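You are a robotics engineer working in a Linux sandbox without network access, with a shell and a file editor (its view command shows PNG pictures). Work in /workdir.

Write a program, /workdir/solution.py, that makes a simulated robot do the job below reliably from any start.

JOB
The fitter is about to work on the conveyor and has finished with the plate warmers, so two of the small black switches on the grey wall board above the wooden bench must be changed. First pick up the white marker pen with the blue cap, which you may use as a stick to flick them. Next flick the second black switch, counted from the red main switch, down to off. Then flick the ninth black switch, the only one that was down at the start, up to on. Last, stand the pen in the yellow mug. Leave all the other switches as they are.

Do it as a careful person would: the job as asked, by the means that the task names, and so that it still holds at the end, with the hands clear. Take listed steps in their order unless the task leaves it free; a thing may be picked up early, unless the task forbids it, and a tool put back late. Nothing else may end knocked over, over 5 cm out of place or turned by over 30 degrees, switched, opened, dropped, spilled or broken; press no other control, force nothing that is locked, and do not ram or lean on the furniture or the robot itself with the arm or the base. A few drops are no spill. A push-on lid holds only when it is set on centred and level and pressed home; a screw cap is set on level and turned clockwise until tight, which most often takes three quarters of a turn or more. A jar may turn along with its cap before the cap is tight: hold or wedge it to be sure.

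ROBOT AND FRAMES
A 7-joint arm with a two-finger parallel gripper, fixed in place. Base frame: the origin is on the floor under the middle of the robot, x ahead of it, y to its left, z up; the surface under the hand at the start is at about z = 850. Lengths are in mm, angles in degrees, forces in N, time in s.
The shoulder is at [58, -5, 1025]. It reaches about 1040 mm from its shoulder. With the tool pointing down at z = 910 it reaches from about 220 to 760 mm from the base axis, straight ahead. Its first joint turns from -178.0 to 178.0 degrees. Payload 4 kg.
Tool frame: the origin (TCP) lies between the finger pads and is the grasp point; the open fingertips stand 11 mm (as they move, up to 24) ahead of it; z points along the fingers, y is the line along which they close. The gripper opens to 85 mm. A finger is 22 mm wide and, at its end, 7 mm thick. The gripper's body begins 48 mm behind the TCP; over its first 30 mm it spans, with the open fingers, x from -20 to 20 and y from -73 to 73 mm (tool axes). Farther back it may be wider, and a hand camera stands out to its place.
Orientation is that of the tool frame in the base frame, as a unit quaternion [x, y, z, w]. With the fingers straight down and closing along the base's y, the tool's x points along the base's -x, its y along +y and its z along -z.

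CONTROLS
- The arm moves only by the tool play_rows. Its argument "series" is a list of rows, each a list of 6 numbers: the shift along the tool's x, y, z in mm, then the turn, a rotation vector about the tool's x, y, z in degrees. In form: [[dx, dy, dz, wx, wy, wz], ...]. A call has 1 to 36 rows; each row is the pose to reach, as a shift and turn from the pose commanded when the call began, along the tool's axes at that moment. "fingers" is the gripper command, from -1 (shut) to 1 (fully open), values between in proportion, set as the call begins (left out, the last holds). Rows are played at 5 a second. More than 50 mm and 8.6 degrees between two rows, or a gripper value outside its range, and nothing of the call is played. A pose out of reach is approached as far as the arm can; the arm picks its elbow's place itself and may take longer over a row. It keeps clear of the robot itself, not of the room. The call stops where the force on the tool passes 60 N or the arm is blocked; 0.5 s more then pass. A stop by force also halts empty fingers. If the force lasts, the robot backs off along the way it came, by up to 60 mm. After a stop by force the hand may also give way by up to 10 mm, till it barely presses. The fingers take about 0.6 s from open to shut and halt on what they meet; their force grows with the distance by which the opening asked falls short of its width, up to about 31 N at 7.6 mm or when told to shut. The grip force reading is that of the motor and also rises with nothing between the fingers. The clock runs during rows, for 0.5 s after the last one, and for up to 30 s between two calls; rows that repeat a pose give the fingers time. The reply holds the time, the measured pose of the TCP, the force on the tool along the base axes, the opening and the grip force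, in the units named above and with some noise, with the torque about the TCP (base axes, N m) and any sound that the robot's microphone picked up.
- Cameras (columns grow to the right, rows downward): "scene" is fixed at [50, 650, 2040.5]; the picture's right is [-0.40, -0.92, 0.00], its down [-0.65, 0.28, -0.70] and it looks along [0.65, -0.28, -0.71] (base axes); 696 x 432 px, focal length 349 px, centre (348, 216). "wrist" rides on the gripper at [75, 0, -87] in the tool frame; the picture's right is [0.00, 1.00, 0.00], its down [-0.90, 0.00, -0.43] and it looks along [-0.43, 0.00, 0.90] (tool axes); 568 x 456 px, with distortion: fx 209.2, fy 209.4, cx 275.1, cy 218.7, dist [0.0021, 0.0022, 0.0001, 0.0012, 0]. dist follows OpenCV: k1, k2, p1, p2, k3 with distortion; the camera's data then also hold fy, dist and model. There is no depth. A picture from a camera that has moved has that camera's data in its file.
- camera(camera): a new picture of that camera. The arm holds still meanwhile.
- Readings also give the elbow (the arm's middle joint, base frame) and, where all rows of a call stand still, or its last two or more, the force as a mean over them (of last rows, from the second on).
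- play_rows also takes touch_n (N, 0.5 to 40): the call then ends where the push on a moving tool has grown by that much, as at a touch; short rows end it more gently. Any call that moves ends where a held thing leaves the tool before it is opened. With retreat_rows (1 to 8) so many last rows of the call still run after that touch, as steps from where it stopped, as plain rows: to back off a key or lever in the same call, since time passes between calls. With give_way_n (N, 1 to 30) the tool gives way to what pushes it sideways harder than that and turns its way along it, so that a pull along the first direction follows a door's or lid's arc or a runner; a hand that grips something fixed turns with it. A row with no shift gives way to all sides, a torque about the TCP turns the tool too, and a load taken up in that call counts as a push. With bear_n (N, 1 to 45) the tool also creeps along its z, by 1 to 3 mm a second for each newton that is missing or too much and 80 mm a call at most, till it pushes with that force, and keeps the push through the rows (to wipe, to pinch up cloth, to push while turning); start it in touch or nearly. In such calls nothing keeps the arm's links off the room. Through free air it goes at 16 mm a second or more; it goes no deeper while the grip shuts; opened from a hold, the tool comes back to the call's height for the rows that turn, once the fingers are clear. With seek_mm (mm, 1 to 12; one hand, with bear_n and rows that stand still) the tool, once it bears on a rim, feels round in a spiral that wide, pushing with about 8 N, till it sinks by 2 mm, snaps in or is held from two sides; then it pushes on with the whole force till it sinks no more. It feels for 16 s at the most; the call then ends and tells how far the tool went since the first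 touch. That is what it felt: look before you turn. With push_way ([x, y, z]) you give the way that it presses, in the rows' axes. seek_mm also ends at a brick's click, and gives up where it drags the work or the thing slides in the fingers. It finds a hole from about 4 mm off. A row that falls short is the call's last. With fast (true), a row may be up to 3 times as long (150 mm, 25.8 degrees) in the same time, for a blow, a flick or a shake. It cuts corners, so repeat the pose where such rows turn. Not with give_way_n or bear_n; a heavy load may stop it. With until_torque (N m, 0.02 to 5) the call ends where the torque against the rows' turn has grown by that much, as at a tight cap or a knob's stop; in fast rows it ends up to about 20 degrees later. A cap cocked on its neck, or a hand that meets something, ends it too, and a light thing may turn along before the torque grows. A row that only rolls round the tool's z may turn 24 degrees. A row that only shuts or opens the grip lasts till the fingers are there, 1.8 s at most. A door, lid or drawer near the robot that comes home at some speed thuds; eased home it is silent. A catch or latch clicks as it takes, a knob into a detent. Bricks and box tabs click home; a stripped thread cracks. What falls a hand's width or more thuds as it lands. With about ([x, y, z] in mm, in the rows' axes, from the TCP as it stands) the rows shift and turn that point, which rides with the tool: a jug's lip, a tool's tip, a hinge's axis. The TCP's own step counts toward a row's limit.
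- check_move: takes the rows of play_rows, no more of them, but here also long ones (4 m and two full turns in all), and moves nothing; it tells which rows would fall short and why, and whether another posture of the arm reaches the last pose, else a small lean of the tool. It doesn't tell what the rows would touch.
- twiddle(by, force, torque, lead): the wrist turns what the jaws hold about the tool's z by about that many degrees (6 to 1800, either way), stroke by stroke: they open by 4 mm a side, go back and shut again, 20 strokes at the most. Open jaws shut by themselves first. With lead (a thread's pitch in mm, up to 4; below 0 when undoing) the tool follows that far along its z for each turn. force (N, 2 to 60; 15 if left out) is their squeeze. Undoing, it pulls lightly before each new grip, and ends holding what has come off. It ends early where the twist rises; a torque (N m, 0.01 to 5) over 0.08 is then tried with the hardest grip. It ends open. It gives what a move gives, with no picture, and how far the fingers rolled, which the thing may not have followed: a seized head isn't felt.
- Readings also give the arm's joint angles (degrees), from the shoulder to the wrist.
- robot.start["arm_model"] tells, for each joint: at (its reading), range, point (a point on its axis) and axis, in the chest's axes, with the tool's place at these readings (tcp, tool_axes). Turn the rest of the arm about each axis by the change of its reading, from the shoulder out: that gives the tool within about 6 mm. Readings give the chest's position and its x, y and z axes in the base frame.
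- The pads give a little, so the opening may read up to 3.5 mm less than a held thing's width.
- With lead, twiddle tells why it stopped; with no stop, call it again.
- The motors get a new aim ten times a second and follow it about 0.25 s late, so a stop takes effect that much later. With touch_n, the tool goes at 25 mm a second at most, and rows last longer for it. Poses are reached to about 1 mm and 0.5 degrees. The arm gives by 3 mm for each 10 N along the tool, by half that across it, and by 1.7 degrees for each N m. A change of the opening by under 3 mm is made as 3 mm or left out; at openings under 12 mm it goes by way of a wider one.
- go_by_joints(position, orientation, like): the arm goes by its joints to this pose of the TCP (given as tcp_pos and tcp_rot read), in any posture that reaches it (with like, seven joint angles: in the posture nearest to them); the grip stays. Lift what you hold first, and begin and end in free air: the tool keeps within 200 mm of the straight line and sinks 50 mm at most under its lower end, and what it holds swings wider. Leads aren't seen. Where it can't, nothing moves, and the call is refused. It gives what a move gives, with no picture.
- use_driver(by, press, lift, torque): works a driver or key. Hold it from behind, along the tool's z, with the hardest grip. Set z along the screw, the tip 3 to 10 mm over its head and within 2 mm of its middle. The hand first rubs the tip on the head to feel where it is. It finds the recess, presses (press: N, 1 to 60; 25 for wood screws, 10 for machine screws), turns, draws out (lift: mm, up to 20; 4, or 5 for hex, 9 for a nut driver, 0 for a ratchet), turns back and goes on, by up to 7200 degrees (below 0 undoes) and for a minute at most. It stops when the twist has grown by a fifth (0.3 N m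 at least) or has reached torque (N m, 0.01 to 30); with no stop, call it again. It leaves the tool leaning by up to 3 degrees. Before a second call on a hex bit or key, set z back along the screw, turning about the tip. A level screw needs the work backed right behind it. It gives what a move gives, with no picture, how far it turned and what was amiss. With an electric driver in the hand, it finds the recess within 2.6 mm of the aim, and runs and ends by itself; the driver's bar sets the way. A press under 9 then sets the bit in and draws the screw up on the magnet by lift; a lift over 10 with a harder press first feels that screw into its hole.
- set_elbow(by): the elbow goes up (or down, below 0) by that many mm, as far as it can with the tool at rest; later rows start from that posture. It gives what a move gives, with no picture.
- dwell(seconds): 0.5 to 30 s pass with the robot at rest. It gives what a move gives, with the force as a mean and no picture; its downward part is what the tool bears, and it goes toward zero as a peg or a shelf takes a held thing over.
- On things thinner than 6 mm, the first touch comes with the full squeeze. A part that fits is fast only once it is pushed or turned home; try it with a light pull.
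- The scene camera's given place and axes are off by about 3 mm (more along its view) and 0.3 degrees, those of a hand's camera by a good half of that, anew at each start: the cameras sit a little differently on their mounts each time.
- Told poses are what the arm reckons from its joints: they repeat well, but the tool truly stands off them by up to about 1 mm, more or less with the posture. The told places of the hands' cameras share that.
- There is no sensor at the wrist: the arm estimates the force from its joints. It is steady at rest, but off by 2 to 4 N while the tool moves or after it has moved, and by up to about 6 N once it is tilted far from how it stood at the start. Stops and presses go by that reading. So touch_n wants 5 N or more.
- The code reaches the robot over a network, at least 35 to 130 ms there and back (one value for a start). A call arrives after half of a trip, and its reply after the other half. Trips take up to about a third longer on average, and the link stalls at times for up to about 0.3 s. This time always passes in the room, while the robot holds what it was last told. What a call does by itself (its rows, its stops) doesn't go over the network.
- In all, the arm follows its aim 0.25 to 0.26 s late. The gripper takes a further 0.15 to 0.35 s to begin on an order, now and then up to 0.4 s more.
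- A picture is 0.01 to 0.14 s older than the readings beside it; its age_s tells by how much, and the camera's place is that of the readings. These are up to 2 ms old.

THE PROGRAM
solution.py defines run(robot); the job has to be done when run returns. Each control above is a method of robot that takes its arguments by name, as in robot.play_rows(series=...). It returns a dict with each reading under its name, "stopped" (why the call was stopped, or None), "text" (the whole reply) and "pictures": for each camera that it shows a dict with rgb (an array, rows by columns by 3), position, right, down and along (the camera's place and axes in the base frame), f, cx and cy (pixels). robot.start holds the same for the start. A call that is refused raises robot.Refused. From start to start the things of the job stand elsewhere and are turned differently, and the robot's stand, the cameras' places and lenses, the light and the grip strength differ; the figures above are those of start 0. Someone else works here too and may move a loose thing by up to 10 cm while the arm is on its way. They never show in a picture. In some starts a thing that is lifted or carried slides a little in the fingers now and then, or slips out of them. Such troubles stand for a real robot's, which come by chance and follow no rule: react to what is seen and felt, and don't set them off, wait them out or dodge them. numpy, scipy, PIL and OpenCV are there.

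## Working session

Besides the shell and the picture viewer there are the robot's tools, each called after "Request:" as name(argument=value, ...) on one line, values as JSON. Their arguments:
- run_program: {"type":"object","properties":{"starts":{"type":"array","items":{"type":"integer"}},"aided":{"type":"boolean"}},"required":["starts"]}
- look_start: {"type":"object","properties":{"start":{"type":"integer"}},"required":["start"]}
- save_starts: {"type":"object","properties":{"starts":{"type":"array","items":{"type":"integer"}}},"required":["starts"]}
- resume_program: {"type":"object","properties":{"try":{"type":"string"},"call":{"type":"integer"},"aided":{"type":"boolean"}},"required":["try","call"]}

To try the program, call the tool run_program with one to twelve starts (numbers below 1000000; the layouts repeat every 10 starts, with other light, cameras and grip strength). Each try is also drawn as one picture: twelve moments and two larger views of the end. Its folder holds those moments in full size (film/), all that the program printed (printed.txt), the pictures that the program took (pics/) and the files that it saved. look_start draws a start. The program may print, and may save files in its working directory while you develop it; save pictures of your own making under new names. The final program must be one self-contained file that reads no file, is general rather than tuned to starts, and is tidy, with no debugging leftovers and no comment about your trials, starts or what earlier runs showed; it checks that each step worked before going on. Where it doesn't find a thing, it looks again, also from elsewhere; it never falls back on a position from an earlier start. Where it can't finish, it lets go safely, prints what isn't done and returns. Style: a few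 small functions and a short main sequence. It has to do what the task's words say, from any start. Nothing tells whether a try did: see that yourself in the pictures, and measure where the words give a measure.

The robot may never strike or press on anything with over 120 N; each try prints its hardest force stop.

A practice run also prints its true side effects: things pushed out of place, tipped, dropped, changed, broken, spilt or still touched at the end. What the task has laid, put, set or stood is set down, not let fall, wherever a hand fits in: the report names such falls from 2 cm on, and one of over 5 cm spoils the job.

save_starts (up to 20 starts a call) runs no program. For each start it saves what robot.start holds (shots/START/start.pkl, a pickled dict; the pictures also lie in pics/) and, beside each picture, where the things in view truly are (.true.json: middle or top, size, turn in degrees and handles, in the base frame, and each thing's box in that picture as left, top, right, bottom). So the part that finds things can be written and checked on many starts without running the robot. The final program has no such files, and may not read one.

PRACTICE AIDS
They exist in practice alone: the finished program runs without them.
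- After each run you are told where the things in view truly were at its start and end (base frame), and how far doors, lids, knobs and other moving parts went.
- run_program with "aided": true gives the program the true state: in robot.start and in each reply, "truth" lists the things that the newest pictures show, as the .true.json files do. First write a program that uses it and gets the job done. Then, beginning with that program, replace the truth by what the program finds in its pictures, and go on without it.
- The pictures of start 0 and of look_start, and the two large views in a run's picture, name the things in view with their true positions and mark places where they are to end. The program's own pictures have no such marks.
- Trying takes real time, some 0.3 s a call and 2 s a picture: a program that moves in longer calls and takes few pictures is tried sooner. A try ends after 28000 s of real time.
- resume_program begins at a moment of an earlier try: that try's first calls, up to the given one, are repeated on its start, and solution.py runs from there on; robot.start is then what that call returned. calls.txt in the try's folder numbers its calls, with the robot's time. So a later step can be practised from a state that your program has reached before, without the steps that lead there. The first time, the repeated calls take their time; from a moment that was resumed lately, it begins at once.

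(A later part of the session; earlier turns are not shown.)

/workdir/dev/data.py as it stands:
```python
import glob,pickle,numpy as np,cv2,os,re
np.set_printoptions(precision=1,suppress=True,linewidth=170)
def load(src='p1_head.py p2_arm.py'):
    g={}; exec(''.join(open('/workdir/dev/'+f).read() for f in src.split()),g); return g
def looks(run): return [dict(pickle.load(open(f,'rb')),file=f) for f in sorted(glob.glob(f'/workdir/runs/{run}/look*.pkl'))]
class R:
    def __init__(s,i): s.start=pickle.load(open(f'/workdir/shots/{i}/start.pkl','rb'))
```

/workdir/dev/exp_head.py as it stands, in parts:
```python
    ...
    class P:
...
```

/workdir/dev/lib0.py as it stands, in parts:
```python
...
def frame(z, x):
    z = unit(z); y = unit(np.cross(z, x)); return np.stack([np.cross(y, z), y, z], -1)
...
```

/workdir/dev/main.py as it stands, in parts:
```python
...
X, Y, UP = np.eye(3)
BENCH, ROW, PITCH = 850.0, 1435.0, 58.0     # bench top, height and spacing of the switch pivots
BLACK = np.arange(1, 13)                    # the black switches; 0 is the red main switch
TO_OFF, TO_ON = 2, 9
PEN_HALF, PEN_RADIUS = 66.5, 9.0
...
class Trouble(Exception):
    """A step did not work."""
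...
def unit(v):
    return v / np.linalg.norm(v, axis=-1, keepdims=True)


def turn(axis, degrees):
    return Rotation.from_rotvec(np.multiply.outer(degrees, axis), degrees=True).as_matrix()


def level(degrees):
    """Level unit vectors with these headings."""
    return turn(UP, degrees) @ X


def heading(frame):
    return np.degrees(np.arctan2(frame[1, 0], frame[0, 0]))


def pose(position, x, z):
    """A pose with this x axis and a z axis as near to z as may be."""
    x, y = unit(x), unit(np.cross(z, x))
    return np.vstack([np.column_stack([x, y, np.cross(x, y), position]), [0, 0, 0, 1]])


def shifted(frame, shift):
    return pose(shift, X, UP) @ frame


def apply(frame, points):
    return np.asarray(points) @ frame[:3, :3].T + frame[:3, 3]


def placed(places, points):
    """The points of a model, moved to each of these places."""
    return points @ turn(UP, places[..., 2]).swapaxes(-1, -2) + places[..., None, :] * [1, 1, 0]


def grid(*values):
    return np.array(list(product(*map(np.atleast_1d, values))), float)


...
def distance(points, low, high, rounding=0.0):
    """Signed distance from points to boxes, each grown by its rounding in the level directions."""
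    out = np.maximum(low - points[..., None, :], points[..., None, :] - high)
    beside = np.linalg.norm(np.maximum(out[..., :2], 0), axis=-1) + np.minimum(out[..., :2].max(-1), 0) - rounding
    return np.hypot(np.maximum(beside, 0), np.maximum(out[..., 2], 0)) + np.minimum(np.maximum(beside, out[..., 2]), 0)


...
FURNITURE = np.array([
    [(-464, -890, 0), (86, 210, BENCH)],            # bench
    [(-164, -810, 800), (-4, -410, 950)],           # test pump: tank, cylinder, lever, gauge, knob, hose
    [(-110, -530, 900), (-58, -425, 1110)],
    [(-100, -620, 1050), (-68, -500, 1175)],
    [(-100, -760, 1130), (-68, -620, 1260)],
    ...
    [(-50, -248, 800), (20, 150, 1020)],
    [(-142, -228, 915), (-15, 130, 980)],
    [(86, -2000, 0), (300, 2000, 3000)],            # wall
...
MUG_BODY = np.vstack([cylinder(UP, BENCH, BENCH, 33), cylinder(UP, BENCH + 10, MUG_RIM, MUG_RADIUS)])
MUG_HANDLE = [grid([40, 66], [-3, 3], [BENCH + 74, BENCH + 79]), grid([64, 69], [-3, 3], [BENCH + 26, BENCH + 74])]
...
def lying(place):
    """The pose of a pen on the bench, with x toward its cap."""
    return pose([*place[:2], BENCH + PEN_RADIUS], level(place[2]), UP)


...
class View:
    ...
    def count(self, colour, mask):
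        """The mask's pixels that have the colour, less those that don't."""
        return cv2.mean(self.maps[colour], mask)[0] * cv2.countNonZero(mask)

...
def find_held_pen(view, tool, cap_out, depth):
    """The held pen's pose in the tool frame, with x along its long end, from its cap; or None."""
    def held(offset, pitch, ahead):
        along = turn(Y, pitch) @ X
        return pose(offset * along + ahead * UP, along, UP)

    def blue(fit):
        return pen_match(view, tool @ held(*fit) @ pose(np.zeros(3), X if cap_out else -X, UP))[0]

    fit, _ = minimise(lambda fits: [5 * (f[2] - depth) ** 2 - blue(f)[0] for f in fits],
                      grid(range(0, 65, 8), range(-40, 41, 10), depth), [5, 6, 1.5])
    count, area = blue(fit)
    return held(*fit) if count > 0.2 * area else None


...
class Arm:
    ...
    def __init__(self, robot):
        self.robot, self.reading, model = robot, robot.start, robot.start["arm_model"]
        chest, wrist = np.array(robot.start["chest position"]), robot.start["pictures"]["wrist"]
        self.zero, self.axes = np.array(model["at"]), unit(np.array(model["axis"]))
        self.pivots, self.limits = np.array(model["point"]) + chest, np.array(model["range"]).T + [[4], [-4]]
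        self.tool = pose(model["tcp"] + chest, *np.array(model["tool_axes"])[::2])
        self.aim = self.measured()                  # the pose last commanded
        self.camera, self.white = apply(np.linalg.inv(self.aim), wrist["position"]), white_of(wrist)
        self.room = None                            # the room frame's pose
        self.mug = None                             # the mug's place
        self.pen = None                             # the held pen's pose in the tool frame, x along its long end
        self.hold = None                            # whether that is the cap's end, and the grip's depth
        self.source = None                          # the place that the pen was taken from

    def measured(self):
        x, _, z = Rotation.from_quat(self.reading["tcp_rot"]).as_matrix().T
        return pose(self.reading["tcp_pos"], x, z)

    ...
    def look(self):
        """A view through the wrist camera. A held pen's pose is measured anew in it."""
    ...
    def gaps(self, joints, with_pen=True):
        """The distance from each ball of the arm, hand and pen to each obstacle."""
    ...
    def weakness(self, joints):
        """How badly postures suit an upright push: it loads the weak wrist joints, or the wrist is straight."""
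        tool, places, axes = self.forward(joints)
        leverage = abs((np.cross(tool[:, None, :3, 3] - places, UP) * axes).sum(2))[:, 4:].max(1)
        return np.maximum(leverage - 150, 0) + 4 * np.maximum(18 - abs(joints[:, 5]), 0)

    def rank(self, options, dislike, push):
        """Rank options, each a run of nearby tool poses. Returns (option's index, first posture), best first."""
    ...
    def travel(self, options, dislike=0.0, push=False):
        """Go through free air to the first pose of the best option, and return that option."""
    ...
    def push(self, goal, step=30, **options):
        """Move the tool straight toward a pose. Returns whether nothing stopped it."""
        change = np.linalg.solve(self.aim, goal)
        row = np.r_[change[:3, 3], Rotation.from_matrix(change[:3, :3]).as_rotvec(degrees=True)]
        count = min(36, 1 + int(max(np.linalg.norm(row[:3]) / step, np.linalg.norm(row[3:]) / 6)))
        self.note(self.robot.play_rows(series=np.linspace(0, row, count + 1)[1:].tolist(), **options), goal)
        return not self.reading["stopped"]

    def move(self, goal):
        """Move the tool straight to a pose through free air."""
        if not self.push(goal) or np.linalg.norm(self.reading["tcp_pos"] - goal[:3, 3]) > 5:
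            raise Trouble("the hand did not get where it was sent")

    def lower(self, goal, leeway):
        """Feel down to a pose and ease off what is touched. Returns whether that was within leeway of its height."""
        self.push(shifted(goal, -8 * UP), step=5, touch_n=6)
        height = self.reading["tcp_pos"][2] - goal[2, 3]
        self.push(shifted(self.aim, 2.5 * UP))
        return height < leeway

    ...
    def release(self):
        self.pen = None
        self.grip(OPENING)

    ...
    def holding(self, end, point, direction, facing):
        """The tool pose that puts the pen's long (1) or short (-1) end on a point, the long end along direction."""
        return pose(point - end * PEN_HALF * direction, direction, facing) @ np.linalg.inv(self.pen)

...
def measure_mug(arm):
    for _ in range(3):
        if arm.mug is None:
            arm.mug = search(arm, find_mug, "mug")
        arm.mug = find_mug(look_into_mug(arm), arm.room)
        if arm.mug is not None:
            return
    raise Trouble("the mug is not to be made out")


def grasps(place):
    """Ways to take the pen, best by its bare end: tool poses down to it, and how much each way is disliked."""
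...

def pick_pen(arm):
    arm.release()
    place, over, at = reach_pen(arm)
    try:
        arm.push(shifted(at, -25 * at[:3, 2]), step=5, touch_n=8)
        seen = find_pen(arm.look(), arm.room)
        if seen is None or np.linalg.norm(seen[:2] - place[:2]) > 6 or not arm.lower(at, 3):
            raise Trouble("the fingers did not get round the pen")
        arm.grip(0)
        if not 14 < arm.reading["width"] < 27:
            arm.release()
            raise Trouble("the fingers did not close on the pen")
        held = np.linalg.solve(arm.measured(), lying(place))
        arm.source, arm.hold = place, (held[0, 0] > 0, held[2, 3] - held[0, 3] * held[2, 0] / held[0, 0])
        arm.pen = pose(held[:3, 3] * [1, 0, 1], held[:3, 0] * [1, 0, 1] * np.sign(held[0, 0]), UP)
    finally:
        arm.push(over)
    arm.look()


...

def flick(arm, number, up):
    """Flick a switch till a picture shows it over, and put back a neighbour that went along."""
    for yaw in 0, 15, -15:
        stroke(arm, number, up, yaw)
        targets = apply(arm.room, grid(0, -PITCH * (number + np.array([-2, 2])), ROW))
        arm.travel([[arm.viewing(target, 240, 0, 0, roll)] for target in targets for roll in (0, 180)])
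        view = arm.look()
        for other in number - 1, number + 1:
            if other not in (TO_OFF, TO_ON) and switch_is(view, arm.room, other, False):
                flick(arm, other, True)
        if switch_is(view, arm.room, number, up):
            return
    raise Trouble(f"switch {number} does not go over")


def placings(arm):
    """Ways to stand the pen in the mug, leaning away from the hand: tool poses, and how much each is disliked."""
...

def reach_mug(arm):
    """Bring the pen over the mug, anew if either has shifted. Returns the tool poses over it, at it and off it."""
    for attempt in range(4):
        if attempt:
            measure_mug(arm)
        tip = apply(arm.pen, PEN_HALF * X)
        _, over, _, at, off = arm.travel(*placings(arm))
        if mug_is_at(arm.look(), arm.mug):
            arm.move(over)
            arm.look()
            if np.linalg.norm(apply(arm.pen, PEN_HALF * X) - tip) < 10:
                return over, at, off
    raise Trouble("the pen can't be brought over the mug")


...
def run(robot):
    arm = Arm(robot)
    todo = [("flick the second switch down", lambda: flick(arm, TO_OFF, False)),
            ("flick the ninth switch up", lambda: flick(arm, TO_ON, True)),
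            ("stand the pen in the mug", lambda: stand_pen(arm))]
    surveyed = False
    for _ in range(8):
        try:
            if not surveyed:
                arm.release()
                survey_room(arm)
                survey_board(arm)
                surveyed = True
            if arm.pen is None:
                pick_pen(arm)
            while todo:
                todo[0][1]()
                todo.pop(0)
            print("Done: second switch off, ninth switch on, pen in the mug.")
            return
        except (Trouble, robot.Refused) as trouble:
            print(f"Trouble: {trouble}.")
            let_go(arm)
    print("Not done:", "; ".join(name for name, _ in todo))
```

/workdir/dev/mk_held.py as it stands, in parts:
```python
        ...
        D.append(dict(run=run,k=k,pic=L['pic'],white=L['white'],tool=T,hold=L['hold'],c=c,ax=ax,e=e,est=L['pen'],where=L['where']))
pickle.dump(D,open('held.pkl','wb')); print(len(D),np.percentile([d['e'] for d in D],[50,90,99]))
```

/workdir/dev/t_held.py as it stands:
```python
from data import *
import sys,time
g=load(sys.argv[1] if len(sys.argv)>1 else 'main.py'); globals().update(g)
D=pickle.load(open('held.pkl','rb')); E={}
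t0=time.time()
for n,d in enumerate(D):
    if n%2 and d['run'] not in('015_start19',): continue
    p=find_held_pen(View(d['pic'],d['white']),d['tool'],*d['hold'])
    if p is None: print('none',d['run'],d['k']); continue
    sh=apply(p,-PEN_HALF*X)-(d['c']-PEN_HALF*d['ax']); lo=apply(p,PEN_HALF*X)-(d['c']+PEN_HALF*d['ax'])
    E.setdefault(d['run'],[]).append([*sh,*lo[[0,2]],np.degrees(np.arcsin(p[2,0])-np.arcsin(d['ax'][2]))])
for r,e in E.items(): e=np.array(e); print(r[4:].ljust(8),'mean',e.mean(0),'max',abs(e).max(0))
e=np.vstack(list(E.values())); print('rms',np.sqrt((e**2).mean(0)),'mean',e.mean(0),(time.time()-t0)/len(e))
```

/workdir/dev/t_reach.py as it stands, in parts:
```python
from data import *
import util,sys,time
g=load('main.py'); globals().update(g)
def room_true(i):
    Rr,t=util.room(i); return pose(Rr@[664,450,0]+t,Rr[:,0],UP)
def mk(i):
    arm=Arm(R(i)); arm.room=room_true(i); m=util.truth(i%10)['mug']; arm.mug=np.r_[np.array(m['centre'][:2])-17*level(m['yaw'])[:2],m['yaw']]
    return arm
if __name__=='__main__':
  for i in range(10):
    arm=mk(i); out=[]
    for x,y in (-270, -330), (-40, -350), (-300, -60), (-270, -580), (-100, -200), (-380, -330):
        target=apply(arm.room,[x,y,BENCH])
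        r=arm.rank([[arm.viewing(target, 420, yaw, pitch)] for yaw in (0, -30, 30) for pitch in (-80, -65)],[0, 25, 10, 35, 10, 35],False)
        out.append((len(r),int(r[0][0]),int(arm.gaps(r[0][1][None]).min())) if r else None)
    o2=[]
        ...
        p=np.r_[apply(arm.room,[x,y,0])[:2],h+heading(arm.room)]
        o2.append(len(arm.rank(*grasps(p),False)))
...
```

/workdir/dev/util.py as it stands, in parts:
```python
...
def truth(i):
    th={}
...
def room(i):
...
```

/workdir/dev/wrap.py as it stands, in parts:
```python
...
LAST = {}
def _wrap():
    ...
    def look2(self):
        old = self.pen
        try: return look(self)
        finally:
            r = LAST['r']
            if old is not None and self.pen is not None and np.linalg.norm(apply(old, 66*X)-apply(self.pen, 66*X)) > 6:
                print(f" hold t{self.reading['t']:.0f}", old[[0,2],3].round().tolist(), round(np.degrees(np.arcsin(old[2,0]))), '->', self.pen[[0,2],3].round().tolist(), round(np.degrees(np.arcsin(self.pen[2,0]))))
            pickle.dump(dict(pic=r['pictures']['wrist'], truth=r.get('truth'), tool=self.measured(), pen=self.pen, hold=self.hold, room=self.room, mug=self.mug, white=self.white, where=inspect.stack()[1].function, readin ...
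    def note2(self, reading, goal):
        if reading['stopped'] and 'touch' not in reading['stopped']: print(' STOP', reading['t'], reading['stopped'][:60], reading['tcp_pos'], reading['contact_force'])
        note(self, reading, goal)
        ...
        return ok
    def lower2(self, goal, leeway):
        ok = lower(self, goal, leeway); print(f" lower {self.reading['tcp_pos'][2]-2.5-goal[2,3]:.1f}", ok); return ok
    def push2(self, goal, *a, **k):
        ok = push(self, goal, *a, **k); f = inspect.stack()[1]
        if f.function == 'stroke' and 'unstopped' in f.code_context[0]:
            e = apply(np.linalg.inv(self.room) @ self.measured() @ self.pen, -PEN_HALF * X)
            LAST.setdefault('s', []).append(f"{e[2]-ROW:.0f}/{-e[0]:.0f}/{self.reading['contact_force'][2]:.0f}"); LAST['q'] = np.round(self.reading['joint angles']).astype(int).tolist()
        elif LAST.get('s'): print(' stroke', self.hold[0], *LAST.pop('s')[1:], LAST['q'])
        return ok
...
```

View /workdir/dev/m3.png

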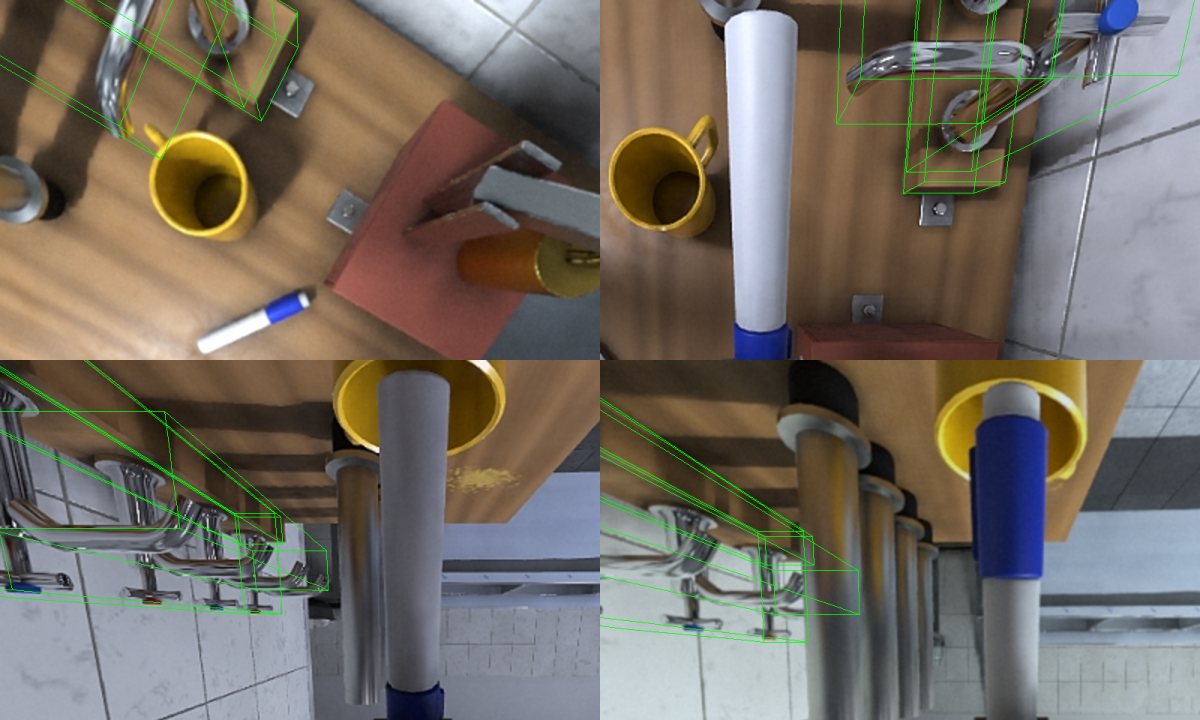

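```bash
cd /workdir/dev; python3 - <<'E'
s=open('main.py').read()
def rep(a,b):
    global s
    assert s.count(a)==1,a
    s=s.replace(a,b)
rep("(-142, -228, 915)","(-142, -228, 905)")
rep("grid(range(0, 65, 8), range(-40, 41, 10), depth), [5, 6, 1.5])","grid(range(0, 65, 8), range(-70, 61, 10), [depth, depth + 8]), [5, 6, 2])")
rep('''        self.source = None                          # the place that the pen was taken from''','''        self.source = None                          # the tool pose in which the pen was taken''')
rep('''    def lower(self, goal, leeway):
        """Feel down to a pose and ease off what is touched. Returns whether that was within leeway of its height."""
        self.push(shifted(goal, -8 * UP), step=5, touch_n=6)''','''    def lower(self, goal, leeway, force=6):
        """Feel down to a pose and ease off what is touched. Returns whether that was within leeway of its height."""
        self.push(shifted(goal, -8 * UP), step=5, touch_n=force)''')
a=s.index("        arm.source, arm.hold = place,"); b=s.index("def flick(")
s=s[:a]+'''        arm.source, arm.hold = arm.aim, (held[0, 0] > 0, held[2, 3] - held[0, 3] * held[2, 0] / held[0, 0])
        arm.pen = pose(held[:3, 3] * [1, 0, 1], held[:3, 0] * [1, 0, 1] * np.sign(held[0, 0]), UP)
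    finally:
        arm.push(over)
    check_hold(arm)


def check_hold(arm):
    """Measure how the pen sits in the fingers, and make sure that it is fit to push with."""
    arm.look()
    (along, _, droop), middle = arm.pen[:3, 0], arm.pen[0, 3]
    if not (-0.2 < droop < 0.5 and 18 < middle / along < PEN_HALF - 16):
        raise Trouble("the pen has slid in the fingers")


def lay_pen_down(arm):
    """Put the pen back as it was taken, trailing its low end so that the bench turns it level."""
    at = arm.source
    long_end = at[:3, :3] @ arm.pen[:3, 0]
    trail = (120 if long_end[2] < 0 else -40) * long_end[2] ** 2 * at[:3, 0] * [1, 1, 0]
    over = arm.travel([[shifted(at, share * (height * UP + trail)) for share in (1, 0.5, 0)]
                       for height in (110, 140)])[0]
    if arm.lower(at, 30, force=15):
        arm.release()
    arm.push(shifted(arm.aim, (over[2, 3] - arm.aim[2, 3]) * UP))


def stroke(arm, number, up):
    """Push a lever over with the pen's short end, following the arc of its tip till it snaps."""
    sign = 1 if up else -1
    pivot = apply(arm.room, [0, -number * PITCH, ROW])

    def at(out, rise, facing):
        end = pivot - out * arm.room[:3, 0] + sign * rise * UP + 2 * arm.room[:3, 1]
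        return arm.holding(-1, end, unit(-sign * UP - 0.05 * facing), facing)

    def reached():
        end = apply(arm.measured() @ arm.pen, -PEN_HALF * X) - pivot
        return -end @ arm.room[:3, 0], sign * end[2]

    yaws = np.arange(-14, 15, 7)
    options = [[at(out, rise, facing) for out, rise in ((120, -38), (45, -38), (45, 10))]
               for facing in level(heading(arm.room) + yaws)]
    facing = unit(arm.travel(options, abs(yaws), push=True)[0][:3, 2] * [1, 1, 0])
    try:
        for out in 70, 35:
            check_hold(arm)
            arm.move(at(out, -38, facing))
        check_hold(arm)
        if arm.push(at(-5, -38, facing), step=5, touch_n=8):      # the switch's plate tells where the end truly is
            raise Trouble("the pen did not meet the switch's plate")
        error, past, peak, drift = reached()[0] - PEN_RADIUS + PLATE, -38, 10, 0
        arm.move(at(26 + error, -38, facing))
        idle = arm.reading["contact_force"][2]
        for rise in range(-26, 60, 4):
            wanted = np.interp(past, [-20, -6], [26, 30]) + error
            unstopped = arm.push(at(wanted + drift, rise, facing))
            (out, past), force = reached(), sign * (idle - arm.reading["contact_force"][2])
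            peak, drift = max(peak, force), np.clip(drift + 0.6 * (wanted - out), -7, 7)
            if (past > 1 and force < 0.6 * peak) or force > 45 or not unstopped:
                break
        arm.push(at(34 + error, -30, facing))
    finally:
        arm.push(shifted(arm.aim, -90 * arm.room[:3, 0]))


'''+s[b:]
rep('''    for yaw in 0, 15, -15:
        stroke(arm, number, up, yaw)''','''    for _ in range(3):
        stroke(arm, number, up)''')
rep("BLACK = np.arange(1, 13) ","PLATE = 2.0                                 # how far behind its pivot a switch's plate lies\nBLACK = np.arange(1, 13) ")
rep("    for _ in range(8):\n        try:","    for _ in range(12):\n        try:")
open('main.py','w').write(s)
w=open('wrap.py').read()
w=w.replace("def lower2(self, goal, leeway):\n        ok = lower(self, goal, leeway)","def lower2(self, goal, leeway, **k):\n        ok = lower(self, goal, leeway, **k)")
w=w.replace("'touch' not in reading['stopped']","'as much' not in reading['stopped']")
w=w.replace("""print(' stroke', self.hold[0], *LAST.pop('s')[1:], LAST['q'])""","""print(' stroke', self.hold[0], f"g{self.reading['gripper_force']:.0f} err{f.frame.f_locals.get('error', 0):.1f}", *LAST.pop('s')[1:])""")
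w=w.replace("""f"{e[2]-ROW:.0f}/{-e[0]:.0f}/{self.reading['contact_force'][2]:.0f}\"""","""f"{e[2]-ROW:.0f}/{-e[0]-f.frame.f_locals['error']:.0f}/{self.reading['contact_force'][2]-f.frame.f_locals['idle']:.0f}\"""")
w=w.replace("where=inspect.stack()[1].function","where=inspect.stack()[1].function.replace('check_hold', inspect.stack()[2].function)")
open('wrap.py','w').write(w)
E
python3 t_held.py | tail -6
cat > t_feas.py <<'E'
from t_reach import *
import sys
def hold(arm,o,p,z=16):
    al=turn(Y,-p)@X; arm.pen=pose(o*al+z*UP,al,UP)
for i in (0,1,2,3,4,6,7,9):
    arm=mk(i); out=[]
    for number,sign in (2,-1),(9,1):
      for p in (-10,0,14,29):
        hold(arm,38,p)
        pivot=apply(arm.room,[0,-number*PITCH,ROW])
        def at(out,rise,facing): return arm.holding(-1,pivot-out*arm.room[:3,0]+sign*rise*UP,unit(-sign*UP-.05*facing),facing)
        yaws=np.arange(-14,15,7)
        r=arm.rank([[at(o,ri,f) for o,ri in ((120,-38),(45,-38),(45,10))] for f in level(heading(arm.room)+yaws)],abs(yaws),True)
        out.append(f"{yaws[r[0][0]]}/w{arm.weakness(r[0][1][None])[0]:.0f}/g{arm.gaps(r[0][1][None]).min():.0f}" if r else None)
    print(i,*out)
E
python3 t_feas.py
```

```text
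start17  mean [ 1.5  2.  -1.4  1.3  4.   2.3] max [2.6 2.9 2.3 2.5 4.8 2.7]
start19  mean [ -1.3   1.5 -12.4  -0.7  15.3  12.8] max [ 24.4   2.1  80.6  31.8 107.9  90.4]
start28  mean [ 2.5  1.8 -1.3  2.3  4.   2.3] max [2.9 2.3 3.3 2.9 4.9 3.6]
start30  mean [-2.   0.4 -1.2 -1.9 -4.7 -1.5] max [5.3 1.1 6.5 4.6 9.6 6.3]
start9   mean [ 3.8  2.4 -0.6  0.5  3.4  2.3] max [3.8 2.5 1.  0.5 3.8 2.3]
rms [ 3.5  1.8 10.   4.  13.  10.7] mean [ 0.2  1.5 -1.9  0.3  1.9  1.8] 0.3542599930482752
0 14/w60/g5 7/w113/g8 14/w48/g11 7/w56/g35 0/w1/g13 7/w0/g31 -7/w75/g15 -7/w46/g19
1 14/w28/g19 14/w29/g9 7/w73/g15 0/w49/g16 0/w7/g18 7/w0/g30 7/w28/g36 7/w76/g38
2 0/w50/g27 0/w39/g25 7/w61/g34 0/w62/g28 0/w51/g17 0/w14/g21 -7/w74/g20 -7/w38/g21
3 0/w46/g11 7/w8/g28 0/w46/g18 0/w39/g33 0/w52/g38 0/w19/g31 0/w10/g32 7/w33/g36
4 0/w102/g10 14/w101/g7 7/w116/g14 -14/w25/g16 -7/w48/g30 -7/w0/g30 -7/w63/g29 0/w41/g16
6 7/w32/g22 7/w32/g12 0/w66/g11 0/w44/g31 0/w96/g38 0/w0/g32 7/w29/g32 7/w41/g37
7 14/w47/g15 14/w0/g9 7/w50/g26 0/w50/g34 0/w81/g27 0/w0/g24 7/w42/g19 7/w48/g37
9 0/w52/g23 0/w67/g23 0/w59/g35 0/w39/g35 0/w55/g18 0/w80/g24 0/w21/g17 0/w52/g38
```

```bash
cd /workdir/dev; cat > t_feas2.py <<'E'
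from t_reach import *
import sys
rg=np.random.default_rng(1)
def hold(arm,o,p,z=16):
    al=turn(Y,-p)@X; arm.pen=pose(o*al+z*UP,al,UP)
def free(arm,pts,m):
    q=apply(np.linalg.inv(arm.room),pts); d=distance(q,FURNITURE[:,0],FURNITURE[:,1])
    return (d[:,1:].min()>m) and (distance(q*[1,1,0]+840*UP,FURNITURE[:1,0],FURNITURE[:1,1])<-3).all()
bad=n=0
for i in range(10):
    arm=mk(i); m0=arm.mug.copy(); p=util.truth(i)['marker pen']; p0=np.r_[p['centre'][:2],p['yaw']]; out=[]
    for k in range(14):
        d=level(rg.uniform(0,360))*rg.uniform(50,100)+[0,0,rg.uniform(-20,20)]
        if sys.argv[1]=='mug':
            arm.mug=m0+d; hold(arm,38,3)
            if not free(arm,placed(arm.mug,np.vstack([MUG_BODY*[1,1,0]+940*UP,MUG_BODY*[1,1,0]+860*UP,*MUG_HANDLE])),2): continue
            r=arm.rank(*placings(arm),False); at=arm.mug
        else:
            at=p0+d; P=apply(lying(at),np.outer(np.linspace(-66,66,7),X))
            if not free(arm,P,12) or np.linalg.norm(P[:,:2]-m0[:2],axis=1).min()<55: continue
            r=arm.rank(*grasps(at),False)
        n+=1
        if not r: bad+=1; out.append((*apply(np.linalg.inv(arm.room),at*[1,1,0])[:2].round().astype(int).tolist(),int(at[2]-heading(arm.room))))
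    print(i,out)
print(bad,n)
E
(python3 t_feas2.py mug > a.txt & python3 t_feas2.py pen > b.txt; wait); cat a.txt b.txt
```

```text
0 []
1 []
2 []
3 []
4 []
5 []
6 []
7 []
8 []
9 []
0 98
0 []
1 []
2 []
3 []
4 []
5 []
6 [(-196, -459, 96)]
7 []
8 []
9 []
1 104
```

```bash
cd /workdir/dev; cat main.py wrap.py > ../solution.py; awk 'length>120' main.py
```

```text
(no output)
```

Request:
run_program(starts=[19,14,9,28], aided=true)

```text
start 19: the program ran to its end; ended at 142 s after 100 calls; force stops 0; side effects: none; picture: runs/017_start19/film.png
truly, at the start (base frame, mm): marker pen middle [394.0, -229.0, 859.0], turned -56.0 degrees; warmers breaker middle [409.0, -581.0, 1427.0], turned to -0.0 degrees (shut 0.0, open 60.0); mug middle [420.0, -21.0, 896.0], turned 133.0 degrees; standpipe middle [548.0, -131.0, 985.0], turned -45.0 degrees; standpipe middle [601.0, -78.0, 985.0], turned -45.0 degrees; standpipe middle [654.0, -25.0, 985.0], turned -45.0 degrees; standpipe middle [707.0, 28.0, 985.0], turned -45.0 degrees; hot tap middle [667.0, -250.0, 936.0], turned -135.0 degrees; cold tap middle [589.0, -328.0, 936.0], turned -135.0 degrees
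truly, at the end (base frame, mm): marker pen middle [443.0, -23.0, 921.0], turned -125.0 degrees; conveyor breaker middle [696.0, -294.0, 1427.0], turned to -0.0 degrees (shut 0.0, open 60.0); mug middle [420.0, -21.0, 896.0], turned 133.0 degrees; standpipe middle [548.0, -131.0, 985.0], turned -45.0 degrees; standpipe middle [601.0, -78.0, 985.0], turned -45.0 degrees; standpipe middle [654.0, -25.0, 985.0], turned -45.0 degrees; standpipe middle [707.0, 28.0, 985.0], turned -45.0 degrees
truly, parts that move: warmers breaker turns from 0 (shut) to 60 (open) degrees: -0 at the start, -0 to 60 on the way, 60 at the end; test pump lever turns from 0 (shut) to 30 (open) degrees: -0 at the start, -0 to -0 on the way, -0 at the end; conveyor breaker turns from 0 (shut) to 60 (open) degrees: 60 at the start, -0 to 60 on the way, -0 at the end; glasswashers breaker turns from 0 (shut) to 60 (open) degrees: 60 at the start, 60 to 60 on the way, 60 at the end; cutlery breaker turns from 0 (shut) to 60 (open) degrees: 60 at the start, 60 to 60 on the way, 60 at the end; extractor breaker turns from 0 (shut) to 60 (open) degrees: 60 at the start, 60 to 60 on the way, 60 at the end; lift breaker turns from 0 (shut) to 60 (open) degrees: 60 at the start, 60 to 60 on the way, 60 at the end; disposer breaker turns from 0 (shut) to 60 (open) degrees: 60 at the start, 60 to 60 on the way, 60 at the end
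 lower -3.1 True
 stroke True g20 err0.6 22/26/3 22/26/8 21/27/12 21/27/16 20/27/19 16/28/16 9/26/13 8/27/17 6/29/18 -8/29/10
 hold t75 [37.0, 25.0] 12 -> [41.0, 34.0] 22
 stroke True g21 err-2.1 -25/25/-7 -25/25/-14 -24/25/-18 -22/23/-22 -12/27/-14 -9/27/-13 -9/28/-17 -7/29/-22 10/37/-9
 hold t114 [37.0, 32.0] 21 -> [44.0, 31.0] 18
 lower -7.8 True
Done: second switch off, ninth switch on, pen in the mug.

start 14: the program ran to its end; ended at 314 s after 198 calls; force stops 0; side effects: none; picture: runs/017_start14/film.png
truly, at the start (base frame, mm): marker pen middle [428.0, 183.0, 859.0], turned -37.0 degrees; conveyor breaker middle [650.0, 434.0, 1443.0], turned to 60.0 degrees (shut 0.0, open 60.0); warmers breaker middle [650.0, 28.0, 1427.0], turned to -0.0 degrees (shut 0.0, open 60.0); mug middle [443.0, 311.0, 896.0], turned 71.0 degrees; test pump lever middle [580.0, -73.0, 1160.0], turned to -0.0 degrees (shut 0.0, open 30.0); water pump pliers middle [260.0, 1.0, 858.0], turned 85.0 degrees; test pump bleed switch middle [489.0, -170.0, 900.0], turned to -0.0 degrees (shut 0.0, open 90.0); tape measure middle [270.0, -250.0, 883.0], turned -60.0 degrees; bench breaker middle [650.0, -30.0, 1443.0], turned to 60.0 degrees (shut 0.0, open 60.0); crushers breaker middle [650.0, -88.0, 1443.0], turned to 60.0 degrees (shut 0.0, open 60.0); baler breaker middle [650.0, -146.0, 1443.0], turned to 60.0 degrees (shut 0.0, open 60.0); potwash breaker middle [650.0, 86.0, 1443.0], turned to 60.0 degrees (shut 0.0, open 60.0)
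truly, at the end (base frame, mm): marker pen middle [453.0, 289.0, 921.0], turned 157.0 degrees; conveyor breaker middle [650.0, 434.0, 1427.0], turned to -0.0 degrees (shut 0.0, open 60.0); warmers breaker middle [650.0, 28.0, 1443.0], turned to 60.0 degrees (shut 0.0, open 60.0); mug middle [443.0, 311.0, 896.0], turned 71.0 degrees; test pump lever middle [580.0, -73.0, 1160.0], turned to -0.0 degrees (shut 0.0, open 30.0); cold tap middle [599.0, 335.0, 936.0], turned -90.0 degrees; standpipe middle [430.0, 445.0, 985.0], turned 0.0 degrees; water pump pliers middle [260.0, 1.0, 858.0], turned 85.0 degrees; hot tap middle [599.0, 445.0, 936.0], turned -90.0 degrees; test pump bleed switch middle [489.0, -170.0, 900.0], turned to -0.0 degrees (shut 0.0, open 90.0); lift breaker middle [650.0, 144.0, 1443.0], turned to 60.0 degrees (shut 0.0, open 60.0); standpipe middle [430.0, 520.0, 985.0], turned 0.0 degrees; cutlery breaker middle [650.0, 202.0, 1443.0], turned to 60.0 degrees (shut 0.0, open 60.0); potwash breaker middle [650.0, 86.0, 1443.0], turned to 60.0 degrees (shut 0.0, open 60.0); glasswashers breaker middle [650.0, 260.0, 1443.0], turned to 60.0 degrees (shut 0.0, open 60.0); extractor breaker middle [650.0, 318.0, 1443.0], turned to 60.0 degrees (shut 0.0, open 60.0)
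truly, parts that move: conveyor breaker turns from 0 (shut) to 60 (open) degrees: 60 at the start, -0 to 60 on the way, -0 at the end; warmers breaker turns from 0 (shut) to 60 (open) degrees: -0 at the start, -0 to 60 on the way, 60 at the end; test pump lever turns from 0 (shut) to 30 (open) degrees: -0 at the start, -0 to -0 on the way, -0 at the end; test pump bleed switch turns from 0 (shut) to 90 (open) degrees: -0 at the start, -0 to -0 on the way, -0 at the end; bench breaker turns from 0 (shut) to 60 (open) degrees: 60 at the start, 60 to 60 on the way, 60 at the end; crushers breaker turns from 0 (shut) to 60 (open) degrees: 60 at the start, 60 to 60 on the way, 60 at the end; baler breaker turns from 0 (shut) to 60 (open) degrees: 60 at the start, 60 to 60 on the way, 60 at the end; potwash breaker turns from 0 (shut) to 60 (open) degrees: 60 at the start, 60 to 60 on the way, 60 at the end
 lower -3.1 True
Trouble: the pen did not meet the switch's plate.
 lower -2.0 True
 lower -2.8 True
Trouble: the pen did not meet the switch's plate.
 lower -0.1 True
 lower -2.8 True
 stroke True g31 err-7.8 21/26/-0 20/26/5 20/27/8 19/28/12 19/28/13 15/30/13 12/31/13 6/28/11 5/28/17 -5/29/8
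 hold t241 [37.0, 20.0] -3 -> [35.0, 24.0] 7
 stroke True g32 err-6.0 -23/26/-1 -21/26/-6 -21/25/-12 -20/26/-16 -20/26/-21 -10/27/-14 -6/28/-12 -5/28/-20 8/32/-9
 hold t281 [34.0, 25.0] 8 -> [37.0, 28.0] 11
 lower -2.2 True
Done: second switch off, ninth switch on, pen in the mug.

start 9: the program ran to its end; ended at 695 s after 427 calls; force stops 0; side effects: none; picture: runs/017_start9/film.png
truly, at the start (base frame, mm): marker pen middle [394.0, -229.0, 859.0], turned -56.0 degrees; conveyor breaker middle [696.0, -294.0, 1443.0], turned to 60.0 degrees (shut 0.0, open 60.0); warmers breaker middle [409.0, -581.0, 1427.0], turned to -0.0 degrees (shut 0.0, open 60.0); mug middle [420.0, -21.0, 896.0], turned 133.0 degrees; standpipe middle [548.0, -131.0, 985.0], turned -45.0 degrees; standpipe middle [601.0, -78.0, 985.0], turned -45.0 degrees; standpipe middle [654.0, -25.0, 985.0], turned -45.0 degrees; standpipe middle [707.0, 28.0, 985.0], turned -45.0 degrees; hot tap middle [667.0, -250.0, 936.0], turned -135.0 degrees; cold tap middle [589.0, -328.0, 936.0], turned -135.0 degrees
truly, at the end (base frame, mm): marker pen middle [444.0, -25.0, 922.0], turned -128.0 degrees; conveyor breaker middle [696.0, -294.0, 1427.0], turned to -0.0 degrees (shut 0.0, open 60.0); mug middle [420.0, -21.0, 896.0], turned 133.0 degrees; standpipe middle [548.0, -131.0, 985.0], turned -45.0 degrees; standpipe middle [601.0, -78.0, 985.0], turned -45.0 degrees; standpipe middle [654.0, -25.0, 985.0], turned -45.0 degrees; standpipe middle [707.0, 28.0, 985.0], turned -45.0 degrees
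truly, parts that move: conveyor breaker turns from 0 (shut) to 60 (open) degrees: 60 at the start, -0 to 60 on the way, -0 at the end; warmers breaker turns from 0 (shut) to 60 (open) degrees: -0 at the start, -0 to 60 on the way, 60 at the end; dishwasher breaker turns from 0 (shut) to 60 (open) degrees: 60 at the start, 60 to 60 on the way, 60 at the end; main breaker turns from 0 (shut) to 60 (open) degrees: 60 at the start, 60 to 60 on the way, 60 at the end; test pump lever turns from 0 (shut) to 30 (open) degrees: -0 at the start, -0 to -0 on the way, -0 at the end; glasswashers breaker turns from 0 (shut) to 60 (open) degrees: 60 at the start, 60 to 60 on the way, 60 at the end; cutlery breaker turns from 0 (shut) to 60 (open) degrees: 60 at the start, 60 to 60 on the way, 60 at the end; extractor breaker turns from 0 (shut) to 60 (open) degrees: 60 at the start, 60 to 60 on the way, 60 at the end
 lower -2.7 True
 stroke True g44 err-3.7 22/26/2 22/27/7 22/27/10 21/28/13 20/29/14 17/29/14 8/25/12 -0/25/6 -2/28/8
 stroke True g44 err-2.0 -22/25/-1 -22/26/-7 -22/26/-10 -22/26/-13 -22/26/-18 -21/26/-23 -20/23/-25 -6/28/-14 -6/27/-19 6/31/-10
 hold t111 [41.0, 26.0] 12 -> [42.0, 31.0] 17
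 STOP 116.2 the held thing left the tool; the commanded pose is now the  [438.8, -318.8, 1188.8] [-1.8, 3.7, 0.4]
Trouble: the pen slipped out of the fingers.
 lower -2.4 True
Trouble: the pen is not where it should be in the fingers.
 lower 3.0 True
 lower -2.2 True
 hold t229 [38.0, 19.0] 0 -> [17.0, 47.0] 57
Trouble: the pen has slid in the fingers.
While laying the pen down: the arm finds no clear way.
 hold t237 [17.0, 47.0] 57 -> [37.0, 26.0] 11
 hold t245 [37.0, 26.0] 10 -> [35.0, 29.0] 13
 hold t254 [35.0, 29.0] 13 -> [15.0, 46.0] 61
 hold t256 [15.0, 46.0] 61 -> [18.0, 45.0] 55
 hold t263 [18.0, 45.0] 55 -> [23.0, 43.0] 46
 hold t270 [23.0, 43.0] 46 -> [35.0, 27.0] 12
 hold t279 [35.0, 28.0] 13 -> [22.0, 43.0] 46
 hold t286 [22.0, 43.0] 46 -> [33.0, 35.0] 25
 hold t288 [33.0, 35.0] 25 -> [35.0, 32.0] 21
Trouble: the pen can't be brought over the mug.
 lower 2.9 True
 lower -2.5 True
Trouble: the pen is not where it should be in the fingers.
 lower 3.2 True
 lower -2.8 True
Trouble: the pen is not where it should be in the fingers.
 lower 0.5 True
 lower -2.3 True
Trouble: the pen is not where it should be in the fingers.
 STOP 528.8 the held thing left the tool; the commanded pose is now the  [452.1, -300.2, 1032.8] [1.3, 2.0, 0.2]
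While laying the pen down: the pen slipped out of the fingers.
 lower -2.6 True
 hold t566 [38.0, 18.0] 0 -> [19.0, 46.0] 55
Trouble: the pen has slid in the fingers.
While laying the pen down: the arm finds no clear way.
 hold t574 [19.0, 46.0] 55 -> [35.0, 26.0] 11
 hold t582 [35.0, 28.0] 13 -> [20.0, 44.0] 51
 hold t587 [20.0, 44.0] 51 -> [36.0, 25.0] 11
 hold t595 [36.0, 26.0] 11 -> [22.0, 43.0] 46
 hold t601 [22.0, 43.0] 46 -> [34.0, 28.0] 13
 hold t608 [34.0, 28.0] 13 -> [22.0, 43.0] 46
 hold t614 [22.0, 43.0] 46 -> [34.0, 29.0] 15
Trouble: the pen can't be brought over the mug.
 STOP 624.1 stopped in row 5: the held thing left the tool; the commande [456.3, -293.5, 994.3] [2.0, 0.8, 1.1]
While laying the pen down: the pen slipped out of the fingers.
 lower -2.9 True
 lower -1.8 True
Done: second switch off, ninth switch on, pen in the mug.

start 28: the program ran to its end; ended at 150 s after 112 calls; force stops 0; side effects: none; picture: runs/017_start28/film.png
truly, at the start (base frame, mm): marker pen middle [499.0, -7.0, 859.0], turned 37.0 degrees; conveyor breaker middle [750.0, 234.0, 1443.0], turned to 60.0 degrees (shut 0.0, open 60.0); warmers breaker middle [750.0, -172.0, 1427.0], turned to -0.0 degrees (shut 0.0, open 60.0); mug middle [418.0, 230.0, 896.0], turned 44.0 degrees; standpipe middle [530.0, 245.0, 985.0], turned 0.0 degrees; water pump pliers middle [360.0, -199.0, 858.0], turned 85.0 degrees; standpipe middle [530.0, 320.0, 985.0], turned 0.0 degrees; cold tap middle [699.0, 135.0, 936.0], turned -90.0 degrees; test pump lever middle [680.0, -273.0, 1160.0], turned to -0.0 degrees (shut 0.0, open 30.0); standpipe middle [530.0, 395.0, 985.0], turned 0.0 degrees
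truly, at the end (base frame, mm): marker pen middle [409.0, 234.0, 921.0], turned -87.0 degrees; conveyor breaker middle [750.0, 234.0, 1427.0], turned to -0.0 degrees (shut 0.0, open 60.0); mug middle [418.0, 230.0, 896.0], turned 44.0 degrees; standpipe middle [530.0, 245.0, 985.0], turned 0.0 degrees; standpipe middle [530.0, 320.0, 985.0], turned 0.0 degrees; standpipe middle [530.0, 395.0, 985.0], turned 0.0 degrees; water pump pliers middle [360.0, -199.0, 858.0], turned 85.0 degrees; cold tap middle [699.0, 135.0, 936.0], turned -90.0 degrees; standpipe middle [530.0, 470.0, 985.0], turned 0.0 degrees; hot tap middle [699.0, 245.0, 936.0], turned -90.0 degrees
truly, parts that move: conveyor breaker turns from 0 (shut) to 60 (open) degrees: 60 at the start, -0 to 60 on the way, -0 at the end; warmers breaker turns from 0 (shut) to 60 (open) degrees: -0 at the start, -0 to 60 on the way, 60 at the end; test pump lever turns from 0 (shut) to 30 (open) degrees: -0 at the start, -0 to -0 on the way, -0 at the end; extractor breaker turns from 0 (shut) to 60 (open) degrees: 60 at the start, 60 to 60 on the way, 60 at the end; disposer breaker turns from 0 (shut) to 60 (open) degrees: 60 at the start, 60 to 60 on the way, 60 at the end; glasswashers breaker turns from 0 (shut) to 60 (open) degrees: 60 at the start, 60 to 60 on the way, 60 at the end; cutlery breaker turns from 0 (shut) to 60 (open) degrees: 60 at the start, 60 to 60 on the way, 60 at the end; dishwasher breaker turns from 0 (shut) to 60 (open) degrees: 60 at the start, 60 to 60 on the way, 60 at the end
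 lower -3.2 True
 follow failed 53.2
 stroke True g28 err-1.6 23/26/5 23/26/8 23/27/11 22/27/13 22/28/17 20/29/17 17/30/17 13/30/16 8/29/16 -4/27/10
 hold t83 [39.0, 17.0] 1 -> [41.0, 22.0] 9
 stroke True g28 err-2.7 -23/25/0 -23/25/-7 -23/25/-14 -23/26/-18 -22/25/-21 -21/24/-22 -7/28/-15 -7/28/-20 -7/28/-24 10/33/-10
 hold t119 [41.0, 22.0] 8 -> [45.0, 25.0] 13
 lower -6.7 True
Done: second switch off, ninth switch on, pen in the mug.
```

```bash
cd /workdir/dev; python3 mk_held.py; cat > t2.py <<'E'
from t_reach import *
D=pickle.load(open('held.pkl','rb'))
for run,i in ('017_start19',19),('017_start14',14),('017_start9',9),('017_start28',28):
    Ls=looks(run); T=room_true(i); o=[]
    for d in D:
        if d['run']==run and d['where']=='stroke' and (d['k']+1==len(Ls) or Ls[d['k']+1]['where']!='stroke'):
            L=Ls[d['k']]
            b=apply(np.linalg.inv(L['room'])@L['tool']@L['pen'],-PEN_HALF*X); t=apply(np.linalg.inv(T)@L['tool'],d['c']-PEN_HALF*d['ax'])
            o.append((d['k'],(t-b).round(1).tolist()))
    print(run,o)
Ls=looks('017_start9'); ims=[]
ks=[k for k,L in enumerate(Ls) if L['where'] in('pick_pen','reach_mug') and k>16][:8]
for k in ks:
    L=Ls[k]; im=L['pic']['rgb'][:380,130:430].copy(); cv2.putText(im,f"{k} {L['where'][:7]} {L['hold'][0]}",(5,20),0,.6,(255,0,255),2); ims.append(im)
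    t=[x for x in L['truth'] if 'pen' in x['name']][0]; print(k,apply(np.linalg.inv(L['room']),t['centre']),t['yaw']+45,L['reading']['width'])
cv2.imwrite('m3.png',np.vstack([np.hstack(ims[:4]),np.hstack(ims[4:])])[...,::-1])
E
python3 t2.py
```

```text
243 [  0.6  70.3 880.5]
017_start19 [(9, [8.2, 3.8, -1.9]), (13, [0.7, 1.3, 4.1])]
017_start14 [(9, [-3.8, 3.0, -0.1]), (17, [-5.9, 2.4, -0.8]), (25, [-2.3, 4.5, 0.1]), (29, [-1.6, -1.3, -0.6])]
017_start9 [(9, [1.7, 1.8, -2.2]), (13, [2.0, -3.3, 1.1])]
017_start28 [(9, [4.3, 3.3, -2.0]), (13, [1.2, -2.3, 2.7])]
18 [-160.7 -249.4  859. ] -77.0 38.2
19 [-169.9 -251.5  949. ] -77.0 20.9
20 [-370.1 -177.5 1043. ] 106.0 20.5
24 [-161.4 -248.7  859. ] -77.0 38.5
25 [-169.2 -252.2  940. ] -77.0 20.9
26 [-461.4  -72.2 1057. ] -30.0 20.9
27 [-401.3 -106.8 1057. ] -30.0 20.9
29 [-445.9  -82.1 1044. ] -29.0 20.5
```

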